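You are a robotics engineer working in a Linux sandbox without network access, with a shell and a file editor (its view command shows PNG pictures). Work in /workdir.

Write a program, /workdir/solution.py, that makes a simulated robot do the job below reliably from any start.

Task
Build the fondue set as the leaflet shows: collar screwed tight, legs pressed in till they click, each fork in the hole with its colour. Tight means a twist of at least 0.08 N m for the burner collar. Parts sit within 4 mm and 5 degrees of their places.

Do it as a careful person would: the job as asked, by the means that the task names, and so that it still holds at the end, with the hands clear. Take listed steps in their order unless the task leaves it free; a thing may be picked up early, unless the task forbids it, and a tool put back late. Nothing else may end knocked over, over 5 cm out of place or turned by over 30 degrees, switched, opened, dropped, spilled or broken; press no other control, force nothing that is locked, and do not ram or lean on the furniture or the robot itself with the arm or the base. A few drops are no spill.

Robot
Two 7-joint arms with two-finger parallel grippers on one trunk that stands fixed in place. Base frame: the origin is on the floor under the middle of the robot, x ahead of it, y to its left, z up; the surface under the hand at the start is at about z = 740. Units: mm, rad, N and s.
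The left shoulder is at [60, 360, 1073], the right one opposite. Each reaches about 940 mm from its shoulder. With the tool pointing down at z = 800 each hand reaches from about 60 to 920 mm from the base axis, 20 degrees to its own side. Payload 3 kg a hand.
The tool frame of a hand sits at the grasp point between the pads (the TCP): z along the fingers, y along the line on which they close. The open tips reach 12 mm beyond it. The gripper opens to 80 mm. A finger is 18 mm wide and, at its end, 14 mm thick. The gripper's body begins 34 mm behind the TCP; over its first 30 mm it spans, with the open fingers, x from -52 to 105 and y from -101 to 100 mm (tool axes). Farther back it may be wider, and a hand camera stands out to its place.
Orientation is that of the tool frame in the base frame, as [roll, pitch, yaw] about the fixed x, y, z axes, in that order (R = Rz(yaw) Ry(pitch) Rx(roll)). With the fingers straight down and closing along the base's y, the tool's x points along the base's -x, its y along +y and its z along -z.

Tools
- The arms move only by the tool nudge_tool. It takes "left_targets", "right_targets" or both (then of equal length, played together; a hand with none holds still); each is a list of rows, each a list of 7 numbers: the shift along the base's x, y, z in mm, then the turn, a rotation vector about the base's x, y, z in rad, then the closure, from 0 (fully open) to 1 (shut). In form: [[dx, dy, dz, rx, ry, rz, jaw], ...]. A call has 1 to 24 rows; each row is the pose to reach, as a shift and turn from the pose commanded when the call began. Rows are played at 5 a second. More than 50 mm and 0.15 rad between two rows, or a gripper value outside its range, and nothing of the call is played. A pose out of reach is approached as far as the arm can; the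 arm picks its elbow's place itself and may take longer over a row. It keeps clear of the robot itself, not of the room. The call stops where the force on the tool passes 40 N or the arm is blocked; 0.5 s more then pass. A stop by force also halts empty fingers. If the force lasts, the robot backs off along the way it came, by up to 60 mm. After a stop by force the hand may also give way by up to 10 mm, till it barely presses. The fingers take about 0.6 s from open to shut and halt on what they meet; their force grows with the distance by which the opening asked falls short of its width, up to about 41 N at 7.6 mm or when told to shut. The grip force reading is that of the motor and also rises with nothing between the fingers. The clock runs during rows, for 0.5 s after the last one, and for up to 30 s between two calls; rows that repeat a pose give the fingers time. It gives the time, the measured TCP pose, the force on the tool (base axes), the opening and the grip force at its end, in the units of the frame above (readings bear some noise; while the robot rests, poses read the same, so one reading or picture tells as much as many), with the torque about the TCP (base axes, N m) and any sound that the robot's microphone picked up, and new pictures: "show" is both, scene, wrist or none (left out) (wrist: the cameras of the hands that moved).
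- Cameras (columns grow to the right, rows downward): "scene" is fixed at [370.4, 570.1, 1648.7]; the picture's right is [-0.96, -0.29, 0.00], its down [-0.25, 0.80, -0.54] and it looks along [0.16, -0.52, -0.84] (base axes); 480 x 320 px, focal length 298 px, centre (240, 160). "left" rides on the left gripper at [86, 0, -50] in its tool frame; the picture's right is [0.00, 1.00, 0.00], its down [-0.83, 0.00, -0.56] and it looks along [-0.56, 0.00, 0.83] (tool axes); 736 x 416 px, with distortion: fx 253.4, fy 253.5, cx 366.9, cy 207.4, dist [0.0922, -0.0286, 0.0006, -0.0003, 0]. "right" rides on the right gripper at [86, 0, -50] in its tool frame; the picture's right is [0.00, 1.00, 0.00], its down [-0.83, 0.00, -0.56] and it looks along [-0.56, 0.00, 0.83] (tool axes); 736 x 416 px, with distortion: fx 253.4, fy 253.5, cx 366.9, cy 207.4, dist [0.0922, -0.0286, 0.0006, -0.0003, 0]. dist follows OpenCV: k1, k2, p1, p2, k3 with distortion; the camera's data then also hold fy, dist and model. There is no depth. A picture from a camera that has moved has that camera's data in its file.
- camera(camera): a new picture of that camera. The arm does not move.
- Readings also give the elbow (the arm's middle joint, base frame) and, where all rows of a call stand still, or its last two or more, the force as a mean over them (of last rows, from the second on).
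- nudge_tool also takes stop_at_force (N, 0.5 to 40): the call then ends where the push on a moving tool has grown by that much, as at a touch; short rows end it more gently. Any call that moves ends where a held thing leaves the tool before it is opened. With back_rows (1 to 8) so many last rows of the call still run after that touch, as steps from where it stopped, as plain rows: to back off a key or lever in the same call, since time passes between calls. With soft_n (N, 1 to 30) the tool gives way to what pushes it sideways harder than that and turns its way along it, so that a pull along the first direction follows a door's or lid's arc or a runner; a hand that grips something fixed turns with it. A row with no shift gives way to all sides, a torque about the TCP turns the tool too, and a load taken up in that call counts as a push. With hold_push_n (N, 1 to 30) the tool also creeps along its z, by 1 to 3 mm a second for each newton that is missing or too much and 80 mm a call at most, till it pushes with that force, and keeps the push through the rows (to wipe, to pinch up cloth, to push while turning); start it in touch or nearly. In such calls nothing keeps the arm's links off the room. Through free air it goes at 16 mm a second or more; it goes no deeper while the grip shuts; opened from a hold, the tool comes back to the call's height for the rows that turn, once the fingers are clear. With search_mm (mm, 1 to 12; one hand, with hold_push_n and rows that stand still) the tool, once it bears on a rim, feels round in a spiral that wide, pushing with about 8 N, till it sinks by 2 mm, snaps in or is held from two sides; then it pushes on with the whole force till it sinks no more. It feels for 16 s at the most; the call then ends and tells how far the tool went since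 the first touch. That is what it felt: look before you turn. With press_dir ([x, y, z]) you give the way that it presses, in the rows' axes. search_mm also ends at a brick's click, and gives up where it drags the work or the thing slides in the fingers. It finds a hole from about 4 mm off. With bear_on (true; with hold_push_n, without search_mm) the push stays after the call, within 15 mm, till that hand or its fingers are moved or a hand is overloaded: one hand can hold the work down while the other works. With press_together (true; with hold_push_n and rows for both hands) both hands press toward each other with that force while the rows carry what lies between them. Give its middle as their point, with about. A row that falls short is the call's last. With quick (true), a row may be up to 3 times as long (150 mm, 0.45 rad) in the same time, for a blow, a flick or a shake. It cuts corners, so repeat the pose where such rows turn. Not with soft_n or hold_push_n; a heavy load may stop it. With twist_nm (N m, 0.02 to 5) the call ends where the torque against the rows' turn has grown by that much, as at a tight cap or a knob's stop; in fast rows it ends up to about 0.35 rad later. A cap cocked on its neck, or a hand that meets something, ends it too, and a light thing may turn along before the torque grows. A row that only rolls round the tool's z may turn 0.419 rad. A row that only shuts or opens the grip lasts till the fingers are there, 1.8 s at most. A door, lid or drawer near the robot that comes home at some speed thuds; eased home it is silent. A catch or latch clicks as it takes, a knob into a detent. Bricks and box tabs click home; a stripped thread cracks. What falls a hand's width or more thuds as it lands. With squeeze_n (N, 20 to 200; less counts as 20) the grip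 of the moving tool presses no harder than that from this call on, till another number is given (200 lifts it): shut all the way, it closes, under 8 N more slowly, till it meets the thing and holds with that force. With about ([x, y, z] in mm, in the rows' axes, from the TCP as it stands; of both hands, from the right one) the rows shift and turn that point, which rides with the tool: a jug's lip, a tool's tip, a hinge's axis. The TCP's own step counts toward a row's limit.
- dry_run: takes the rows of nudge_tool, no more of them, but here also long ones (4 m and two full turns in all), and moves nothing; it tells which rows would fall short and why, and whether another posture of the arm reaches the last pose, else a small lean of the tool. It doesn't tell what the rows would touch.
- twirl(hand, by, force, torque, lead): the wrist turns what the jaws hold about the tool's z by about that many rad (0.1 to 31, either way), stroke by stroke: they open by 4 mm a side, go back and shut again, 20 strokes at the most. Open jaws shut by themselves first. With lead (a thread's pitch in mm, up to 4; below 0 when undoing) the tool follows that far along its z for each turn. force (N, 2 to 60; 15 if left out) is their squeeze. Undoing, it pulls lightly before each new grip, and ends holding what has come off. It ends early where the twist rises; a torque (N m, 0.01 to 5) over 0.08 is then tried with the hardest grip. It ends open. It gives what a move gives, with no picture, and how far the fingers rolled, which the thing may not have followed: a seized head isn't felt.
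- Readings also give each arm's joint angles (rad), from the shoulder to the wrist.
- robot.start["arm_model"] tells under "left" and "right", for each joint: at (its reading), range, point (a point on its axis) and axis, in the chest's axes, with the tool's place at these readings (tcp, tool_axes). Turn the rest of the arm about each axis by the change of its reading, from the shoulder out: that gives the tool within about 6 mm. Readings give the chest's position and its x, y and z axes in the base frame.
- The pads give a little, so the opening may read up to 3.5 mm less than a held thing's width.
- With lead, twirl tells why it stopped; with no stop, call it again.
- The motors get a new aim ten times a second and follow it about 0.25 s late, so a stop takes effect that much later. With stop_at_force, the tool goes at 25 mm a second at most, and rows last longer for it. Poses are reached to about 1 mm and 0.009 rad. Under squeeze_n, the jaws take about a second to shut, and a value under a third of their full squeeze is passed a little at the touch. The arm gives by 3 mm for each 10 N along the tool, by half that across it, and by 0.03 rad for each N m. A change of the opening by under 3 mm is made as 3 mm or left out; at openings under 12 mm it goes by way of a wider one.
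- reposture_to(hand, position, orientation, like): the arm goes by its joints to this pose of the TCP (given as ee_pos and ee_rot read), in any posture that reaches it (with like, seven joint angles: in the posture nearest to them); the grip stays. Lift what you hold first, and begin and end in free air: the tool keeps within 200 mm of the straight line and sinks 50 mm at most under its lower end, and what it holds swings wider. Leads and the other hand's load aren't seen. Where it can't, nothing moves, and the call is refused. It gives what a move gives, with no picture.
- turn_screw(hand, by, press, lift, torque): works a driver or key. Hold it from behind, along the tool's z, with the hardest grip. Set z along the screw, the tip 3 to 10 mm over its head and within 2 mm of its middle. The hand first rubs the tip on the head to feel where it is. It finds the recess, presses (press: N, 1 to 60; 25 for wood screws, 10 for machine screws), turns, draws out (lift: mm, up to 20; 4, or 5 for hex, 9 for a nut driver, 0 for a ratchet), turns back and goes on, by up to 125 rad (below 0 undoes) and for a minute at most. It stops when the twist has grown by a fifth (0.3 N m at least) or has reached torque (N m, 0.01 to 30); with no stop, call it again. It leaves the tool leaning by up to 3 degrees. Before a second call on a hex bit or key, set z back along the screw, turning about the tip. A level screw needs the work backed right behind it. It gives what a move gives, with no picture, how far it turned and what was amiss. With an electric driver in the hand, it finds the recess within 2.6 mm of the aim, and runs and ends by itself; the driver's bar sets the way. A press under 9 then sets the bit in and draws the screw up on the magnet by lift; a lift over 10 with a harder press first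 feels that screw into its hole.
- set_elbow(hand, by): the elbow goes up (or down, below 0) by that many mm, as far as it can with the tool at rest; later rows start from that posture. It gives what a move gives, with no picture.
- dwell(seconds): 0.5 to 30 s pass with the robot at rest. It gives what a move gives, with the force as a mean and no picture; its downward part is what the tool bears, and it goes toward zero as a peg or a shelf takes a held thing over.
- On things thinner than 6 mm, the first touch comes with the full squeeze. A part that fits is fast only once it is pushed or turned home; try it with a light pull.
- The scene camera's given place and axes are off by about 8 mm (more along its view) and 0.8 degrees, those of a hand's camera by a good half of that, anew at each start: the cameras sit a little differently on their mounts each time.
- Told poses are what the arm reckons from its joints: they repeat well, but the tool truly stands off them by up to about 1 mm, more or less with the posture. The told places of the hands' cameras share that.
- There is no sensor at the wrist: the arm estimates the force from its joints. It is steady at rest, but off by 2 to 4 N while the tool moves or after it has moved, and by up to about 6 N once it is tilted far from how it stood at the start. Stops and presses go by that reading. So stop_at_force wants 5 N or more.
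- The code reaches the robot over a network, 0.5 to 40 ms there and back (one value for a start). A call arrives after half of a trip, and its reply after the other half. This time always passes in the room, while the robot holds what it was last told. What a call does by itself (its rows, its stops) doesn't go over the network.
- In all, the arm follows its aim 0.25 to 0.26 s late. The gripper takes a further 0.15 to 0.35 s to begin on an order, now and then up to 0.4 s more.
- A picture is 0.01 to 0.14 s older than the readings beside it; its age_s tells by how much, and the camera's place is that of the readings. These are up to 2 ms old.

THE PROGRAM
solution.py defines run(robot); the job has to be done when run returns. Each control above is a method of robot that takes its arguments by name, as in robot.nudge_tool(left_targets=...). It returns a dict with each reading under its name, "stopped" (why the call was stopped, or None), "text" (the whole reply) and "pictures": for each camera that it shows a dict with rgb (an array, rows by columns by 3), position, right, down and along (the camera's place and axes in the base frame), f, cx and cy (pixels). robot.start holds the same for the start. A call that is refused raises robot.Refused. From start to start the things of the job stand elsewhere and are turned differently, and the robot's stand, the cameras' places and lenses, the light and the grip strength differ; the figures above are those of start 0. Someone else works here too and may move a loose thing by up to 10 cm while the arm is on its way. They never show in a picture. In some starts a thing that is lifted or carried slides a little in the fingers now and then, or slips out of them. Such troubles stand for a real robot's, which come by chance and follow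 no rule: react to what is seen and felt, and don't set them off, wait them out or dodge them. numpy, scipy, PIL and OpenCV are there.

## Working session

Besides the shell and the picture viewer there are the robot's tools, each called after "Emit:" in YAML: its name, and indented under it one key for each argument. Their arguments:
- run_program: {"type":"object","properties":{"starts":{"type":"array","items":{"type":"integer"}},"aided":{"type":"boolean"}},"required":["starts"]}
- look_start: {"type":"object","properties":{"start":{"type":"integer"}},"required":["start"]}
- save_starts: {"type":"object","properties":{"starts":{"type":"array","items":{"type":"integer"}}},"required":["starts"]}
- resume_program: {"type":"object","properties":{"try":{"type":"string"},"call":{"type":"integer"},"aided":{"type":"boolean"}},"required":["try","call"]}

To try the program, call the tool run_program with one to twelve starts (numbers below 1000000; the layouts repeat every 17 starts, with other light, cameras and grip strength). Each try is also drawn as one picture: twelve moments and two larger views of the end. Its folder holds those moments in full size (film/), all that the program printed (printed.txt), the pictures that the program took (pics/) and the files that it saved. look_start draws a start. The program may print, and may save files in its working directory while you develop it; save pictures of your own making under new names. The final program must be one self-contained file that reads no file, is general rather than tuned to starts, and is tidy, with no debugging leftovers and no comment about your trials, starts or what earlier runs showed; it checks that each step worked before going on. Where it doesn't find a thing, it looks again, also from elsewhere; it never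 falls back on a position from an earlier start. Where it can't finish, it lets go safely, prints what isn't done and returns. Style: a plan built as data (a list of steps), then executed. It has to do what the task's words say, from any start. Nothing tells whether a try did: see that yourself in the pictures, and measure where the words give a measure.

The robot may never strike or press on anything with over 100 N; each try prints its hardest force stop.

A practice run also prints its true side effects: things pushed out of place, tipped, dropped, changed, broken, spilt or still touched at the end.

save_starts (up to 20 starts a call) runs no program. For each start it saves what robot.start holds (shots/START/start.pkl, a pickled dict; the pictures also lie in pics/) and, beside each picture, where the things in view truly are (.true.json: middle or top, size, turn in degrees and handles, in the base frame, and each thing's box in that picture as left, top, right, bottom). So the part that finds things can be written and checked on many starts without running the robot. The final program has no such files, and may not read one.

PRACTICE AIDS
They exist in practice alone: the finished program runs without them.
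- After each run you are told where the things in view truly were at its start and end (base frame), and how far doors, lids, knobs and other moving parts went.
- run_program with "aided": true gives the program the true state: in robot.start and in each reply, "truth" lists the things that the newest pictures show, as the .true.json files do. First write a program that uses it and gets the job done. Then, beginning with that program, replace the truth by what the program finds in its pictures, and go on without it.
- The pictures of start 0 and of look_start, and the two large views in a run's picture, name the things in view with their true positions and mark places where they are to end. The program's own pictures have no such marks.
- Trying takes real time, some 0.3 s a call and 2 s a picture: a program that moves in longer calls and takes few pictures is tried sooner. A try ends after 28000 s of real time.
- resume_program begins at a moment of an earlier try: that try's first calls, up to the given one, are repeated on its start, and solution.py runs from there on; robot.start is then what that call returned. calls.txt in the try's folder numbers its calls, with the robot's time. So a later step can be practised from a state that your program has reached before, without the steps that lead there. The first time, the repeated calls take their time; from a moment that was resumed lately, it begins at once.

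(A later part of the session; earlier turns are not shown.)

View /workdir/runs/052_start237/film.png

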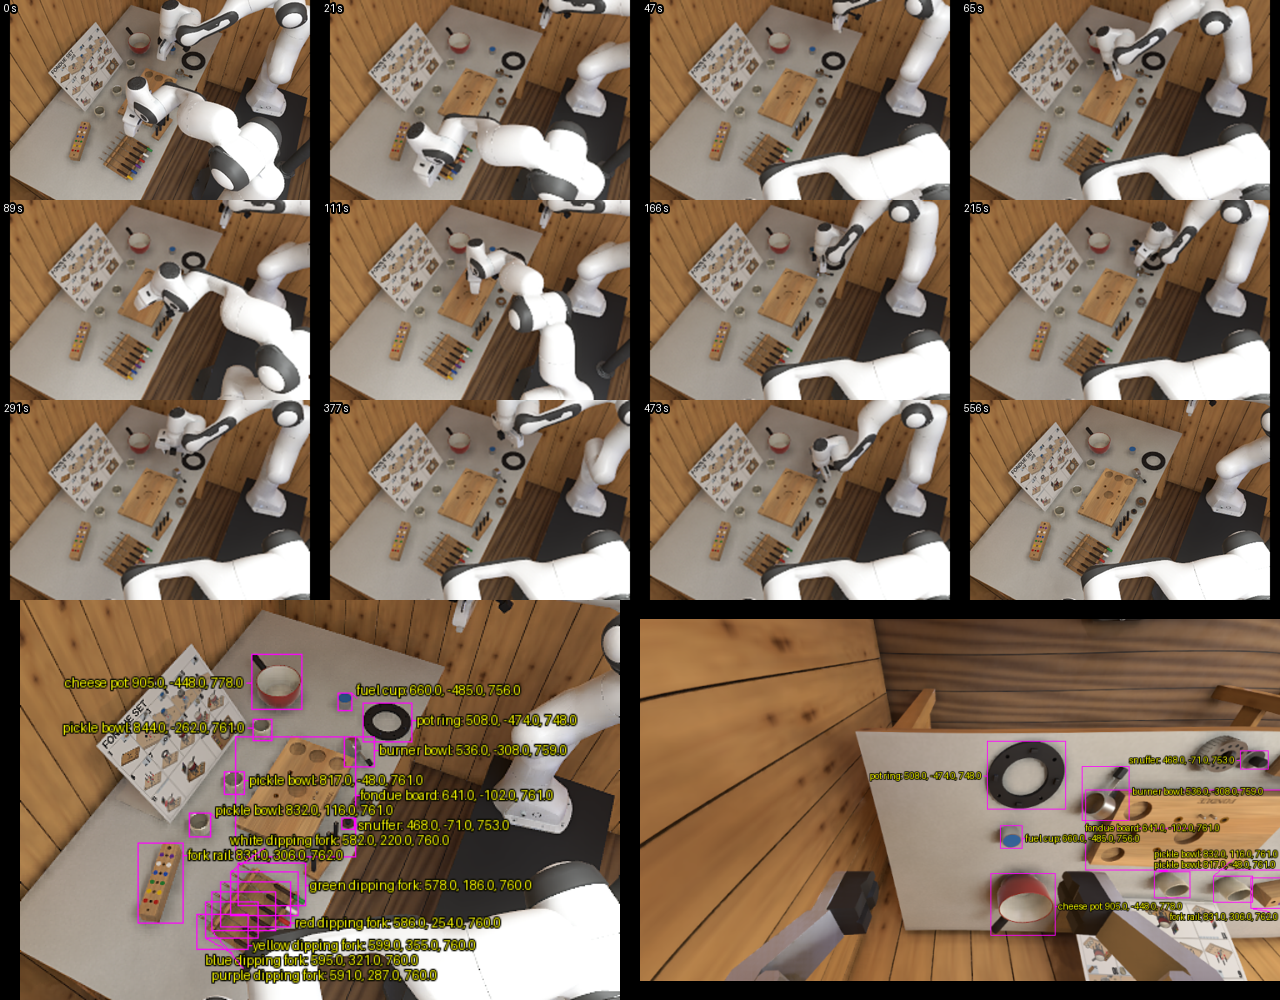

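View /workdir/runs/052_start246/film.png

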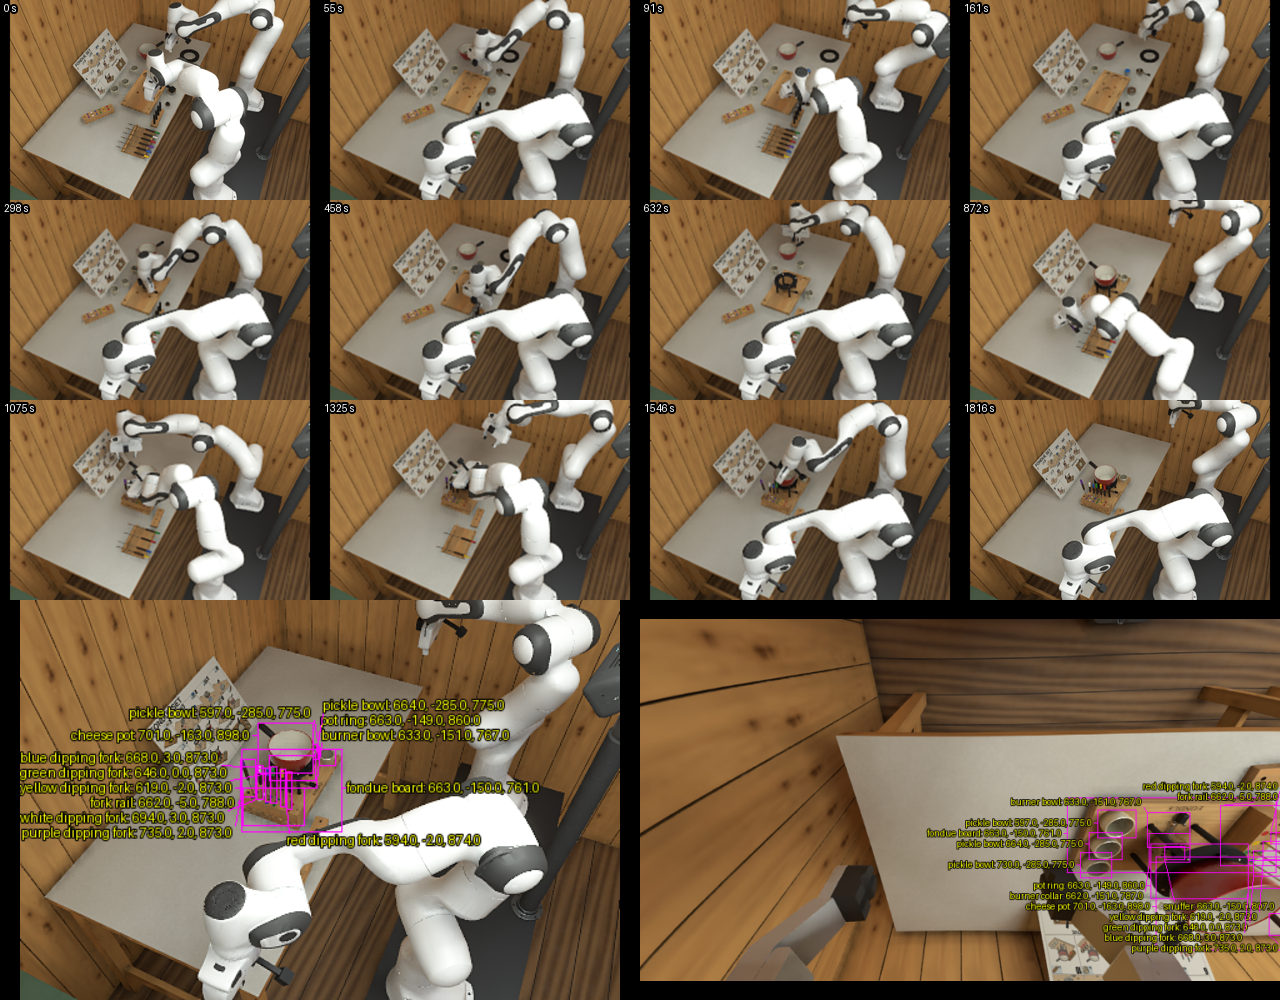

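```bash
cd /workdir; cat src/50_grips.py src/60_skills.py
```

```text
# --------------------------------------------------------------------------------------------- grips

@dataclass(eq=False)
class Grip:
    pose: np.ndarray                # the tool's pose in the part's frame
    width: float                    # of the part between the pads
    opening: float                  # of the fingers on the way in and out
    cost: float


def grips(places, tips, width, spare, yaws=(0,), tilts=(0, 0.3, -0.3), cost=0.0):
    """Grips at each of the places (poses on the part's foot), with the fingertips at the height tips."""
    return [Grip(place @ shift(z=tips + 12 * np.cos(tilt) + 9 * abs(np.sin(tilt))) @ turn(Z, yaw) @ turn(Y, tilt) @ DOWN,
                 width, width + spare, cost + 1.5 * abs(tilt)) for place, yaw, tilt in product(places, yaws, tilts)]


def rim(radius, *degrees):
    """Places on a circle, with their y along the radius."""
    return [turn(Z, np.radians(angle - 90)) @ shift(y=radius) for angle in degrees]


def slant_grips(heights, degrees, width, spare, cost=0.0, yaws=(0,)):
    """Grips on a part's axis, from along it (0 degrees) to across it and beyond; above 0 the camera is toward its top."""
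    return [Grip(shift(z=height) @ turn(Z, yaw) @ turn(Y, np.radians(angle)) @ DOWN @ shift(z=-4), width, width + spare,
                 cost + max(height - 170, 0) / 80) for height, angle, yaw in product(heights, degrees, yaws)]


def lying_grips(heights, tilts, cost, yaws=(0, np.pi), tips=(1.7,), width=2 * ROD_RADIUS):
    """Grips on a leg or a fork that lies on a top, with the fingertips just clear of that."""
    return [replace(grip, pose=inverse(shift(height, 0, ROD_RADIUS) @ LYING) @ grip.pose)
            for height, tip in product(heights, tips) for grip in grips(MIDDLE, tip, width, 14, yaws, tilts, cost + tip - tips[0])]


MIDDLE, BOTH_WAYS = [np.eye(4)], (0, np.pi)
GRIPS = {
    BURNER: grips(MIDDLE, 15, 53, 16, np.radians([0, 30, -30, 180, 150, -150])),
    CUP: grips(MIDDLE, 25, 44, 16),
    COLLAR: grips(MIDDLE, 11, 58, 16, tilts=(0,)) + grips(MIDDLE, 11, 58, 16, tilts=(0.3, -0.3), cost=20),
    SNUFFER: grips(MIDDLE, 12, 16, 16),
    LEG: grips(MIDDLE, 68, 12.4, 14, tilts=(0, 0.25, -0.25)) + lying_grips((78,), (0, 0.35, -0.35, 0.7, -0.7), 2),
    RING: grips(rim(60, 22.5, 67.5), 2, 32, 14, BOTH_WAYS, (0, 0.15, -0.15)),
    # The pot's wall has twelve flats; on a corner between two, the pads would turn it.
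    POT: [grip for degrees, cost in ((45, 0), (75, 0.3), (105, 0.3), (135, 0.3), (165, 0.9))
          for grip in grips(rim(68, degrees, -degrees), 52, 3, 18, BOTH_WAYS, cost=cost)],
    BOWL: grips(MIDDLE, 25, 56, 12, tilts=(0, 0.3, -0.3, 0.55, -0.55, 0.8, -0.8))
    + grips(rim(26.4, 90), 27, 3, 12, BOTH_WAYS, cost=0.4),
    RAIL: [grip for x in (0, -20, -40, -55, -70, -85, 40, 55, 70, 85)
           for grip in grips([shift(x)], 24, 44, 14, BOTH_WAYS, (0, 0.35, -0.35, 0.6, -0.6, 0.8, -0.8), abs(x) / 30)],
    # At 74 degrees the hand's camera sees the tines and the hole between the fingers.
    **dict.fromkeys(FORKS.values(), slant_grips((203, 188, 170, 152, 137), (74,), 12.3, 7) + lying_grips((200, 175, 150), (-0.28,), 0.8, (0,))
                    + slant_grips((200, 145), (105, 90, 60, 45, -90, -70, -50), 12.3, 7, 3) + lying_grips((200, 150), (0, 0.5, -0.5), 3.5)),
}
GRIPS[RAIL] += [replace(grip, pose=grip.pose @ turn(X, side), cost=grip.cost + 1.5)
                for grip in GRIPS[RAIL] if grip.pose[2, 2] < -0.9 for side in (0.12, -0.12)]
# Grips that only serve to get a fallen part onto a clear spot, or back onto its foot.
SLANTS = [side * angle for side in (1, -1) for angle in (22, 30, 38, 46, 54, 64, 76, 90, 105, 120, 135, 150, 165, 180)]
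RESCUE_GRIPS = {
    **GRIPS,
    BURNER: slant_grips((14,), SLANTS, 53, 14, 0, np.arange(24) * np.pi / 12),
    CUP: slant_grips((18,), SLANTS, 44, 14),
    COLLAR: slant_grips((14,), SLANTS, 58, 14, 0, (0, np.pi / 12)),
    SNUFFER: slant_grips((21,), SLANTS, 16, 14) + slant_grips((8,), SLANTS, 34, 14, 1),
    BOWL: slant_grips((30, 21), SLANTS, 56, 14) + slant_grips((11,), SLANTS, 52, 18, 3)
    + grips(rim(26.4, 90), 27, 3, 12, BOTH_WAYS, (0, 0.3, -0.3, 0.55, -0.55, 0.8, -0.8), 4),
    # To turn the rail over, it is stood on end and gripped anew across its other faces.
    RAIL: GRIPS[RAIL] + [replace(grip, pose=roll @ grip.pose) for roll in RAIL_TURNS[:4] for x, tilt in product((-85, -65, 65, 85), (0.5, 0.8, 1.05))
                         for grip in grips([shift(x)], 18, 44, 14, (0,), (tilt * np.sign(x),), 2)
                         + grips([shift(x)], 18, 44, 14, (np.pi,), (-tilt * np.sign(x),), 2)],
    LEG: lying_grips((16, 24, 35, 52, 70, 81, 89), np.linspace(-1, 1, 9), 0, tips=(1.7, 4.2)),
    **dict.fromkeys(FORKS.values(), lying_grips((130, 145, 160, 175, 190, 206), np.linspace(-1, 1, 9), 0, tips=(1.7, 4.2))
                    + lying_grips((105, 85, 65), np.linspace(-0.9, 0.9, 7), 3, width=3)),
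}


def clear_of_itself(choices):
    """Leaves out the grips in which the hand would meet the part anywhere but between the fingers."""
    def fits(tree, grip):
        return tree.query(apply(grip.pose, PALM))[0].min() > 4 and tree.query(apply(grip.pose, hand_skin(grip.opening)))[0].min() > 1

    return {kind: list(filter(partial(fits, cKDTree(kind.skin)), choice)) for kind, choice in choices.items()}


GRIPS, RESCUE_GRIPS = clear_of_itself(GRIPS), clear_of_itself(RESCUE_GRIPS)
STANDOFF = 100.0
LEAST_SPARE = 6.0       # by so much the fingers are wider open than the part, where there is no room for more


class Stance:
    """The ways in which an arm might hold a part at one pose: each grip with each turn that leaves the part the same.

    The costs come from the joints at first; the clearance is added only for the ways that get checked.
    """

    def __init__(self, room, kind, pose, choice, tried=()):
        self.room, self.choice = room, choice
        count = kind.folds or 24
        if not kind.folds and lean(pose) > 0.2:
            pose = pose @ turn(Z, np.arctan2(pose[2, 1], pose[2, 0]))
        self.poses = pose @ turn(Z, np.arange(count) * 2 * np.pi / count)
        self.tools = self.poses @ np.array([grip.pose for grip in choice])[:, None]
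        self.costs, self.checked = np.full(self.tools.shape[:2], np.inf), set()
        self.postures = np.zeros(self.costs.shape + (2, 7))
        level = (self.tools[..., 2, 2] < 0.15) & (np.abs(self.tools[..., 2, 1]) < 0.13)
        if level.any():
            arm, tools = room.arm, self.tools[level]
            joints, leeway = arm.solve(tools)
            above, leeway_above = arm.track(raised(tools, STANDOFF), joints)
            leeway = np.minimum(leeway, leeway_above + 0.02)
            costs = 5 * np.maximum(0.35 - leeway, 0) + 0.1 * np.abs(joints[:, 6] - (arm.low[6] + arm.high[6]) / 2) - 0.2 * joints[:, 3]
            costs += 0.003 * np.maximum(-arm.side * spot(tools)[:, 1] - 100, 0)
            self.costs[level], self.postures[level] = np.where(leeway > 0.06, costs + 0.6, np.inf), np.stack([joints, above], 1)
        self.costs += [[0.8 * tried.count((room.arm, grip))] for grip in choice]
        if kind in FORKS.values() and lean(pose) < 0.2:     # a fork stands steadiest if the hand is in line with the rail
            self.costs += 6 * np.abs(self.tools[..., :3, 1] @ room.scene.board.pose[:3, 0])

    def check(self, way):
        """Adds the clearance to the cost of a way; tells whether that was news."""
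        if way in self.checked:
            return False
        self.checked.add(way)
        heights = np.array([3, 12, 35, 65, STANDOFF])
        low, high = self.postures[way]
        skin = hand_skin(self.choice[way[0]].width + LEAST_SPARE)
        gaps = self.room.gaps(raised(self.tools[way], heights), low + np.outer(heights / STANDOFF, high - low), skin, 12)
        clear = gaps.min() >= 2 and apply(self.tools[way], skin)[:, 2].min() > self.room.scene.floor + 0.5
        self.costs[way] += 0.2 * (12 - gaps[1:].min()) + max(4 - gaps.min(), 0) if clear else np.inf
        return True


@dataclass
class Hold:
    """A way to hold a part at a pose."""
    arm: Arm
    grip: Grip
    pose: np.ndarray
    posture: np.ndarray             # of the arm, STANDOFF above that
    cost: float


def cheapest(*stances):
    """The Hold at the first stance whose grip suits all the stances best, or None."""
    first = stances[0]
    while True:
        totals = sum(stance.costs.min(1) for stance in stances) + [grip.cost for grip in first.choice]
        best = np.argmin(totals)
        if np.isinf(totals[best]):
            return None
        ways = [(best, np.argmin(stance.costs[best])) for stance in stances]
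        if not any([stance.check(way) for stance, way in zip(stances, ways)]):
            return Hold(first.room.arm, first.choice[best], first.poses[ways[0][1]], first.postures[ways[0]][1], totals[best])


def best_of(holds):
    return min(filter(None, holds), key=lambda hold: hold.cost, default=None)


def free_spots(scene, thing, wish, pitch=None):
    """Poses in which the thing could rest on a clear part of the table, the nearest to a wished place first."""
    kind = thing.kind
    rest = turn(Y, np.pi / 2 * (kind in RODS) if pitch is None else pitch)
    rest = raised(rest, -apply(rest, kind.skin)[:, 2].min())
    yaws = np.arange(1 if kind.folds != 1 and lean(rest) < 0.1 else 12) * np.pi / 6
    x, y, yaw = (grid.ravel() for grid in np.meshgrid(np.arange(scene.low[0] + 50, 820, 35), np.arange(-560, 600, 35), yaws))
    poses = shift(x, y, scene.level) @ turn(Z, yaw) @ shift(*-apply(rest, [kind.middle])[0, :2]) @ rest
    outline = apply(poses, kind.skin[::1 + len(kind.skin) // 40])
    tree = cKDTree(np.concatenate([other.cloud[::3, :2] for other in scene.others(thing)]))
    gaps = np.minimum(tree.query(outline[..., :2], distance_upper_bound=50)[0], outline[..., 0] - scene.low[0]).min(-1).clip(0, 50)
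    costs = length(np.c_[x, y] - wish[:2]) - 4 * gaps
    return poses[gaps > 22][np.argsort(costs[gaps > 22])]


def some_of(spots, count):
    """The first few spots, and ever fewer of the later ones."""
    picks = (np.arange(count) ** 1.6).astype(int)
    return spots[picks[picks < len(spots)]]


def stances(scene, thing, pose, choice=None, obstacles=None):
    """The Stance of each arm at a pose of the thing."""
    return [Stance(Room(scene, arm, obstacles or scene.others(thing), mind_partner=False), thing.kind, pose,
                   choice or GRIPS[thing.kind], thing.tried if pose is thing.pose else ()) for arm in scene.arms]


def plan_carry(scene, thing, goal, later=None):
    """How to take a thing to its goal: (Hold, None), or (Hold, pose on the table) if it has to be set down first.

    With later, the other things as they will stand by then, only such a first move is meant for now.
    """
    if thing.toppled:
        raise Refusal("it has fallen over")
    picks, puts = stances(scene, thing, thing.pose), stances(scene, thing, goal, obstacles=later)
    for put in puts:
        put.costs += max(thing.fitters.count(put.room.arm) - 1, 0)
    direct = best_of(map(cheapest, stances(scene, thing, thing.pose, obstacles=later) if later else picks, puts))
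    firsts, lasts = best_of(map(cheapest, picks)), best_of(map(cheapest, puts))
    if not lasts:
        raise Hopeless("no hand can put it in place")
    if not firsts:
        raise Refusal("no hand can take it")
    best, stop, worth = direct, None, direct.cost - 1.2 if direct else np.inf
    for tried, pose in enumerate(some_of(free_spots(scene, thing, (thing.centre + spot(goal)) / 2 - (80, 0, 0)), 90)):
        if worth < lasts.cost + 0.7 + 0.05 * tried:
            break
        stops = stances(scene, thing, pose, obstacles=later)
        second = best_of(map(cheapest, stops, puts))
        if second and second.cost < worth:
            first = best_of(map(cheapest, picks, stances(scene, thing, pose) if later else stops))
            if first and first.cost - firsts.cost < worth:
                best, stop, worth = first, pose, max(second.cost, first.cost - firsts.cost)
    if not best:
        raise Refusal("there is no way to carry it")
    return best, stop


def plan_rescue(scene, thing, least=0):
    """How to get a fallen thing onto a clear spot at least so far off: (Hold, pose there), or None.

    A toppled one goes onto its foot, else onto the edge of that, from where it rights itself, else onto its side or end;
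    failing all that, it is moved bottom up as it lies.
    """
    choice = RESCUE_GRIPS[thing.kind]
    picks = stances(scene, thing, thing.pose, choice)
    if not best_of(map(cheapest, picks)):
        return None
    wish = (thing.centre + (scene.low[0] + 180, 0, 0)) / 2
    upright = stances(scene, thing, free_spots(scene, thing, wish)[0], choice)
    pitches = (0, np.pi / 2, -np.pi / 2, np.pi) if thing.kind is RAIL else (0, 0.4, np.pi / 2, np.pi)
    for pitch in pitches if thing.toppled else (None,):
        spots = free_spots(scene, thing, wish, pitch)
        for pose in some_of(spots[length(spot(spots) - thing.centre) > max(least, 80 * (pitch == np.pi))], 20 if pitch else 8):
            stops = stances(scene, thing, pose, choice)
            hold = best_of(map(cheapest, picks, stops))
            if hold and (not thing.toppled or not 1 < lean(pose) < 2 or best_of(map(cheapest, stops, upright))):
                return hold, pose
    return None


# -------------------------------------------------------------------------------------------- skills

def track(scene, thing, views, mm=4.0, least=PRESENT):
    """Refits a thing near where it was, if the views bear that out; returns the guess."""
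    guess = scene.fit(views, Guess(thing.looks, thing.pose, (mm, mm, 0.7, 0.005, 0.005, mm / thing.kind.radius)), thing)
    if not guess.refuted(least):
        thing.pose = guess.best
        scene.place_board(scene.board.pose)
    return guess


def refresh(scene, view, *known):
    """Refits the loose things near the camera, which may have been nudged."""
    for thing in scene.others(*known):
        if thing.seat is None and thing.kind.outlines and length(thing.centre - spot(view.camera)) < 260:
            track(scene, thing, [view], 1.5, SURE)


def fairness(views, kind, usual, poses):
    """Makes poses count for less where less of the part would show than in any of the usual ones."""
    shown, least = (sum(view.edge_support(kind.edges, each)[1] for view in views) for each in (poses, usual))
    return np.minimum(1, shown / (np.min(least) + 1e-6))


def slid_poses(arm, widest, farthest):
    """The poses of the held thing if it has slid down in the fingers, swung by up to the widest angle
    and slid toward the fingertips by up to the farthest way."""
    ranges = np.arange(-6 - arm.slide, 36 - arm.slide / 2, 1.5), np.arange(-widest, widest, 0.02), np.arange(0, farthest + 1, 2)
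    drop, swing, ahead = (grid.ravel() for grid in np.meshgrid(*ranges))
    slides = np.outer(drop, unit(-arm.pose[2, :3] * (1, 0, 1))) + np.outer(ahead, Z)
    return arm.pose @ shift(*slides.T) @ turn(Y, swing) @ inverse(arm.grip)


def gauge_grip(scene, arm, views):
    """Measures how the held thing lies in the fingers; returns the guess that fits. The first view is the hand's own."""
    thing, tool, alone, is_fork = arm.held, arm.pose, len(views) == 1, arm.held.kind in FORKS.values()
    if is_fork:
        views = views[1:]       # its own hand's camera sees it end on
        slack = (1.5, 0.7, 1.5, 0.03, 0.025, 0.03) if len(views) > 1 else (1.5, 0.4, 1.5, 0.004, 0.025, 0.004)
    else:
        slack = (2, 0.7, 2, 0.05, 0.04, 0.07) if arm.opening < 8 else (1.5, 0.5, 1.5, 0.012, 0.025, 0.012)
    kept = Guess(thing.looks, thing.pose, np.multiply(slack, (0.3, 1, 0.3, 0.7, 0.3, 0.7) if alone and arm.opening > 8 else 1), frame=tool)
    if alone and arm.blind:
        return kept
    fair = partial(fairness, views, kept.kind, tool @ inverse(np.array([arm.grip, arm.first_grip])))
    guess, merit = kept, (scene.fit(views, kept, thing).merit or 0) * fair(kept.best)
    if len(views) > is_fork:
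        looser = slack if is_fork else (*slack[:5], 0.07)
        poses = slid_poses(arm, 0.4 if alone else 1.2, 10 * is_fork)
        if thing.kind is LEG and arm.opening > 8:       # the fingertips are still on its thick part
            poses = poses[spot(inverse(poses) @ tool @ shift(z=12))[:, 2] < 96]
        slid = poses[np.argmax(likeness(views, kept.kind, poses, close=True) * fair(poses))]
        moved = scene.fit(views, Guess(kept.kind, slid, looser, frame=tool), thing)
        if (moved.merit or 0) * fair(moved.best) > max(merit + (0.1 if arm.slide < 6 else 0.02), PRESENT + 0.05):
            guess, merit = moved, moved.merit
    if merit > LIKELY:
        arm.finds_held_at(guess.best)
    else:
        kept.change[:] = 0
    return guess


def widest_opening(scene, thing, hold):
    """The opening of the fingers for the way down to a thing, as wide as its neighbours allow."""
    room, openings = Room(scene, hold.arm, scene.others(thing), False), np.linspace(hold.grip.opening, hold.grip.width + LEAST_SPARE, 5)
    tools = raised(hold.pose @ hold.grip.pose, np.array([3, 12, 35]))
    gaps = np.array([room.distances(apply(tools, hand_skin(opening)), 3.5).min() for opening in openings])
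    return openings[np.argmax(gaps > gaps[-1] - 0.1)]


def peg_is_thick(views, leg_pose):
    """Tells whether the peg at a leg's foot shows outlines 8 mm apart rather than 6; its glints count for little."""
    across, axis, odds = np.arange(-6, 6.1, 0.2), apply(leg_pose, np.outer(np.arange(1.5, 8, 0.5), Z)), 0
    for view in views:
        sideways = unit(np.cross(leg_pose[:3, 2], spot(view.camera) - spot(leg_pose)))
        pixels, seen = view.sight(axis[:, None] + np.outer(across, sideways))
        colours = cv2.remap(view.image, pixels.astype(np.float32), None, cv2.INTER_CUBIC).mean(0)
        change = length(np.gradient(colours - 0.7 * colours.mean(1, keepdims=True), axis=0)) + 1e-3
        thick, thin = (np.interp(np.linspace(-0.8, 0.8, 9) + [[-r], [r]], across, change).prod(0).max() for r in (4.1, 2.9))
        odds += (seen.mean() > 0.9) * (np.log(thick / thin) + 0.8)
    return odds > 0


def check_ends(views, leg):
    """Makes sure that a lying leg has its foot where it is thought to be: the peg there is the thicker one."""
    near, far = sorted((leg.pose, leg.pose @ END_FOR_END), key=lambda pose: length(spot(pose) - spot(views[-1].camera)))
    believed, leg.pose = leg.pose, near if peg_is_thick(views, near) else far
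    if leg.pose is not believed:
        raise Trouble("it lies the other way round")


def take_hold(scene, thing, hold):
    """Comes down on a thing, looking at it all the way, and grips it."""
    arm, grip, opening = hold.arm, hold.grip, widest_opening(scene, thing, hold)
    if any(each.held for each in scene.arms):
        raise Trouble("a hand is not free")
    park(scene, scene.partner(arm))
    thing.pose = planned = hold.pose
    thing.tried.append((arm, grip))
    thing.places.append(planned)
    arm.set_opening(opening)
    travel(scene, arm, raised(planned @ grip.pose, STANDOFF), hold.posture)
    above, least, views = thing.cloud[:, 2].max() - spot(planned @ grip.pose)[2] + 24, PRESENT - 0.07 * thing.doubts, []
    for height in (above, 0, 0):
        views.append(scene.look(arm))
        seen = track(scene, thing, views[-1:], least=least)
        gone = (seen.merit or 0) < least if height and not thing.toppled else seen.refuted(min(least, ABSENT))
        if gone or length(thing.centre - apply(planned, [thing.kind.middle])[0]) > 10:
            thing.lost, thing.doubts = True, thing.doubts + 1
            raise Trouble("it is not where it was")
        track(scene, thing, views[-2:], 1.5)
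        goal = raised(thing.pose @ grip.pose, height)
        if height:
            refresh(scene, views[-1], thing)
            arm.move(goal)
        elif length(spot(goal) - spot(arm.pose)) > 1.5:
            over = raised(goal, spot(arm.pose)[2] - spot(goal)[2])
            if length(spot(over) - spot(arm.pose)) > 1.5:
                arm.move(over, 5)
            if arm.feel(goal):
                thing.lost = True
                raise Trouble("the fingers met something")
    if thing.kind is LEG and lean(thing.pose) > 0.6:
        check_ends(views, thing)
    arm.set_opening(0, squeeze_n=20 if thing.kind is CUP else 200)
    if not max(grip.width - 5, 1.5) < arm.opening < grip.width + 4:
        arm.set_opening(opening)
        thing.lost = True
        raise Trouble("the fingers missed it")
    taken = inverse(thing.pose) @ arm.pose
    taken = taken @ shift(y=spot(inverse(taken) @ grip.pose)[1])
    arm.grip = arm.first_grip = swung(taken, np.cross(taken[:3, 1], unit(grip.pose[:3, 1] * (1, 1, 0))), spot(taken))
    arm.held, arm.span, arm.sounds = thing, arm.opening, ""


def pick(scene, thing, hold):
    take_hold(scene, thing, hold)
    hold.arm.move(raised(hold.arm.pose, 35), 12)
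    view = scene.look(hold.arm)
    gauge_grip(scene, hold.arm, [view])
    refresh(scene, view, thing)


def hold_at(scene, arm, goal):
    """How the arm can put the held thing at a goal as it lies in the fingers, or None."""
    room = Room(scene, arm, scene.others(arm.held), mind_partner=False)
    return cheapest(Stance(room, arm.held.kind, goal, [Grip(arm.grip, arm.opening - 2, arm.opening, 0)]))


def bring_over(scene, arm, goal, height):
    """Carries the held thing to a height above its goal; returns the goal, turned as suits the arm."""
    hold = hold_at(scene, arm, goal)
    if not hold:
        raise Trouble("it cannot be put there as it lies in the fingers")
    arm.held.places.append(hold.pose)
    travel(scene, arm, raised(hold.pose @ arm.grip, height), hold.posture)
    return hold.pose


def let_go(scene, arm):
    """Opens the fingers a little and, with the other hand out of the way, lifts them clear."""
    thing, arm.held = arm.held, None
    if arm.jaw == 1:
        arm.set_opening(arm.opening + 12)
    park(scene, scene.partner(arm))
    arm.move(raised(arm.pose, thing.cloud[:, 2].max() - spot(arm.pose)[2] + 60), 15)


def set_down(scene, arm, goal):
    """Puts the held thing on the table."""
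    goal = bring_over(scene, arm, goal, 25)
    gauge_grip(scene, arm, [scene.look(arm)])
    arm.move(raised(goal @ arm.grip, 8))
    arm.feel(raised(goal @ arm.grip, -4), 6, 2)
    arm.held.pose, arm.held.tried = goal, []
    let_go(scene, arm)


def put_aside(scene, arm):
    """Frees the hand: puts what it holds on the nearest clear part of the table that it can reach.

    If the fingertips stand out under the thing, that sinks the last few mm by itself and has to be looked for.
    """
    thing = arm.held
    goals = ((goal, gap) for gap, pitch in product((0, 9), (None, np.pi / 2)[:1 + (thing.kind in TUMBLED)])
             for goal in raised(some_of(free_spots(scene, thing, thing.centre, pitch), 100), gap) if hold_at(scene, arm, goal))
    for _, (goal, gap) in zip(range(3), goals):
        with suppress(Trouble):
            set_down(scene, arm, goal)
        if not arm.held:
            thing.lost |= gap > 0
            return


def abandon(scene, arm):
    """If the fingers pinch something, lowers it till it bears on what is under it, and opens them."""
    if arm.jaw == 1 and arm.opening > SHUT:
        arm.feel(raised(arm.pose, scene.level + 15 - spot(arm.pose)[2]), 6)
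        arm.held = None
        arm.set_opening(arm.opening + 12)


def drag(scene, thing, hold, stroke):
    """Presses the shut fingers lightly on a lying leg or fork and draws them along."""
    arm, press = hold.arm, hold.pose @ hold.grip.pose
    park(scene, scene.partner(arm))
    arm.set_opening(0)
    travel(scene, arm, raised(press, STANDOFF), hold.posture)
    arm.move(raised(press, 45))
    if arm.feel(raised(press, -9), 6, 3) and spot(arm.pose)[2] < spot(press)[2] + 5:
        arm.play(raised(arm.pose, -np.array([1.0, 2, 2])))
        arm.feel(shift(*stroke) @ arm.pose, 20, 3)
    thing.lost = True
    arm.move(raised(arm.pose, 60), 10)
    find_again(scene, thing)


def rescue(scene, thing):
    """Moves a thing that lies badly to a clear spot. If no hand can do that, it is dragged, or a loose part close to it is moved."""
    tree = cKDTree(thing.cloud)
    gaps = {part: tree.query(part.cloud)[0].min() for part in scene.things if part.seat is None and part.kind in GRIPS}
    for part in sorted(gaps, key=gaps.get):
        if gaps[part] < 45 and (plan := plan_rescue(scene, part, 0 if part is thing else 130)):
            hold, stop = plan
            pick(scene, part, hold)
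            set_down(scene, hold.arm, stop)
            return find_again(scene, part)
        if part is thing and thing.kind in RODS and abs(thing.pose[2, 2]) < 0.2 and (plan := plan_drag(scene, thing)):
            return drag(scene, thing, *plan)
    raise Hopeless("no hand can take it")


def lift_clear(scene, arm):
    """Raises a hand that is near something; by feel, if no way up is sure to be free."""
    if Room(scene, arm, scene.others(arm.held)).gaps(arm.pose[None], arm.joints[None], moving_skin(arm), 20)[0] < 20:
        for goal in raised(arm.pose, np.array([100, 60, 30])):
            with suppress(Trouble):
                return travel(scene, arm, goal, arm.track(goal[None], arm.joints[None])[0][0])
        arm.feel(raised(arm.pose, 60))


def regain(scene, keep_hold):
    """After a mishap: lifts the hands, frees them unless they are to keep hold, and finds what has been lost."""
    for thing in scene.lost():
        let_sink(scene, thing)
    for arm in scene.arms:
        if not arm.held:
            abandon(scene, arm)         # the fingers may have caught the end of what slipped
        lift_clear(scene, arm)
    for arm in scene.arms:
        if arm.held and not keep_hold:
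            put_aside(scene, arm)
    for thing in scene.lost():
        find_again(scene, thing)


PATIENCE = 5400.0       # s after which nothing is tried a second time


def persist(scene, action, thing, *arguments, attempts=10):
    """Does something to a thing, with fresh attempts after mishaps."""
    for attempt in range(attempts):
        try:
            if attempt or scene.lost() or any(arm.held for arm in scene.arms):
                regain(scene, keep_hold=attempt % 2 == 1)
            return action(scene, thing, *arguments)
        except Trouble as trouble:
            print(f"Mishap with the {thing.kind.name}: {trouble}.")
            if attempt == attempts - 1 or isinstance(trouble, Hopeless) or scene.time > PATIENCE:
                raise
```

```bash
cd /workdir; grep -n -i -B1 -A14 'def fork\|^RAIL = \|^BURNER' src/10_parts.py | cut -c1-200; grep -n -A40 'def plan_rescue' src/55_fallen.py; for r in runs/051_start22[4-9]; do grep '===' $r/log.txt | tail -1; tail -1 $r/calls.txt; done; cat dev/guard.py | head -30
```

```text
101-
102:BURNER = Kind(
103-    "burner bowl",
104-    np.concatenate([lathe_skin((0, 0), (26.4, 0), (26.4, 26)), box_skin((-62, -6, 13), (-26, 6, 16)),
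105-                    box_skin((-85, -6.5, 13), (-62, 6.5, 26))]),
106-    [circle(26.3, 25.9), circle(23.4, 26, tone=1), post(26.3, 4, 24),
107-     line((-60, -6, 15.7), (-29, -6, 15.7), gap=4), line((-29, 6, 15.7), (-60, 6, 15.7), gap=4),
108-     rod((-83, 0, 20), (-64, 0, 20), 6.9, tone=1, gap=3)],
109-    [("black", [(-73, 0, 24), (-79, 0, 24), (-67, 0, 24)]), ("light", [(-73, 22, 10), (-73, -22, 10), (-104, 0, 10)])], hub=2)
110-
111-CUP = Kind(
112-    "fuel cup", lathe_skin((0, 0), (22, 0), (22, 33), (0, 33)),
113-    [circle(22, 33), circle(20.2, 33, tone=1), post(22, 4, 31)],
114-    [("blue", np.r_[[(0, 0, 33)], hoop(15, 33, 6)])], folds=0)
115-
116-COLLAR = Kind(
--
154-
155:RAIL = Kind(
156-    "fork rail", box_skin((-100, -22, 0), (100, 22, 45)),
157-    [frame(-100, 100, -22, 22, 45),
158-     np.concatenate([circle(6.0, 45, x, y) for x in RAIL_HOLES.values() for y in (-13.5, 13.5)]),
159-     np.concatenate([circle(3.8, 45, x, tone=1) for x in RAIL_HOLES.values()]),
160-     circle(3.3, 45, -88, tone=1), circle(5.3, 45, 88, tone=1), flanks(100, 22, 0, 45)],
161-    [(colour, [(x, -13.5, 45), (x, 13.5, 45)]) for colour, x in RAIL_HOLES.items()])
162-# The ways in which the rail can be turned and still fill the same room; the first four roll it over.
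163-RAIL_TURNS = shift(*RAIL.middle) @ turn(Z, np.repeat((0, np.pi), 4)) @ turn(X, np.arange(8) * np.pi / 2) @ shift(*-RAIL.middle)
164-
165-
166:def fork(colour):
167-    swatches = [(colour, [(0, 0, z) for z in (200, 191, 209)]), ("black", [(0, 0, z) for z in (152, 128, 178)])]
168-    return Kind(
169-        colour + " fork", lathe_skin((3.5, 0), (3.5, 25), (1.5, 30), (1.5, 120), (6.5, 122), (6.5, 215), (0, 215)),
170-        [post(6.0, 128, 183, tone=1), post(6.15, 187, 213), circle(6.2, 185.1, half=1, count=14), circle(5.4, 214.6, half=-1, count=16),
171-         line((0, 0, 24), (0, 0, 116), WIRE, 0, gap=3.5), *(line((0, y, 2), (0, y, 18), WIRE, 0) for y in (-2.5, 2.5))],
172-        swatches[::-1] if colour == "white" else swatches, shift(z=20) @ LYING, folds=0, awkward=True)
173-
174-
175-FORKS = {colour: fork(colour) for colour in RAIL_HOLES}
176-
177-RODS, ROD_RADIUS = (LEG, *FORKS.values()), 6.2
178-
179-
180-def tumbled(kind, foot, *rims):
[863] === 19 red fork t=1542 real=2277
952 1707.9 s reposture_to
[795] === 19 red fork t=1426 real=2155
858 1548.2 s nudge_tool
[812] === 19 red fork t=1456 real=2227
878 1583.9 s nudge_tool
[744] === 19 red fork t=1329 real=2009
808 1458.5 s nudge_tool
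[783] === 19 red fork t=1422 real=2156
852 1551.7 s nudge_tool
[805] === 19 red fork t=1457 real=2164
879 1601.6 s reposture_to
GUARD = 5000
class Stop(BaseException): pass
def _guard(*a, **k):
    if time.time() - _T0 > GUARD: raise Stop()
_wrap('line_up', _guard); _wrap('regain', _guard)
```

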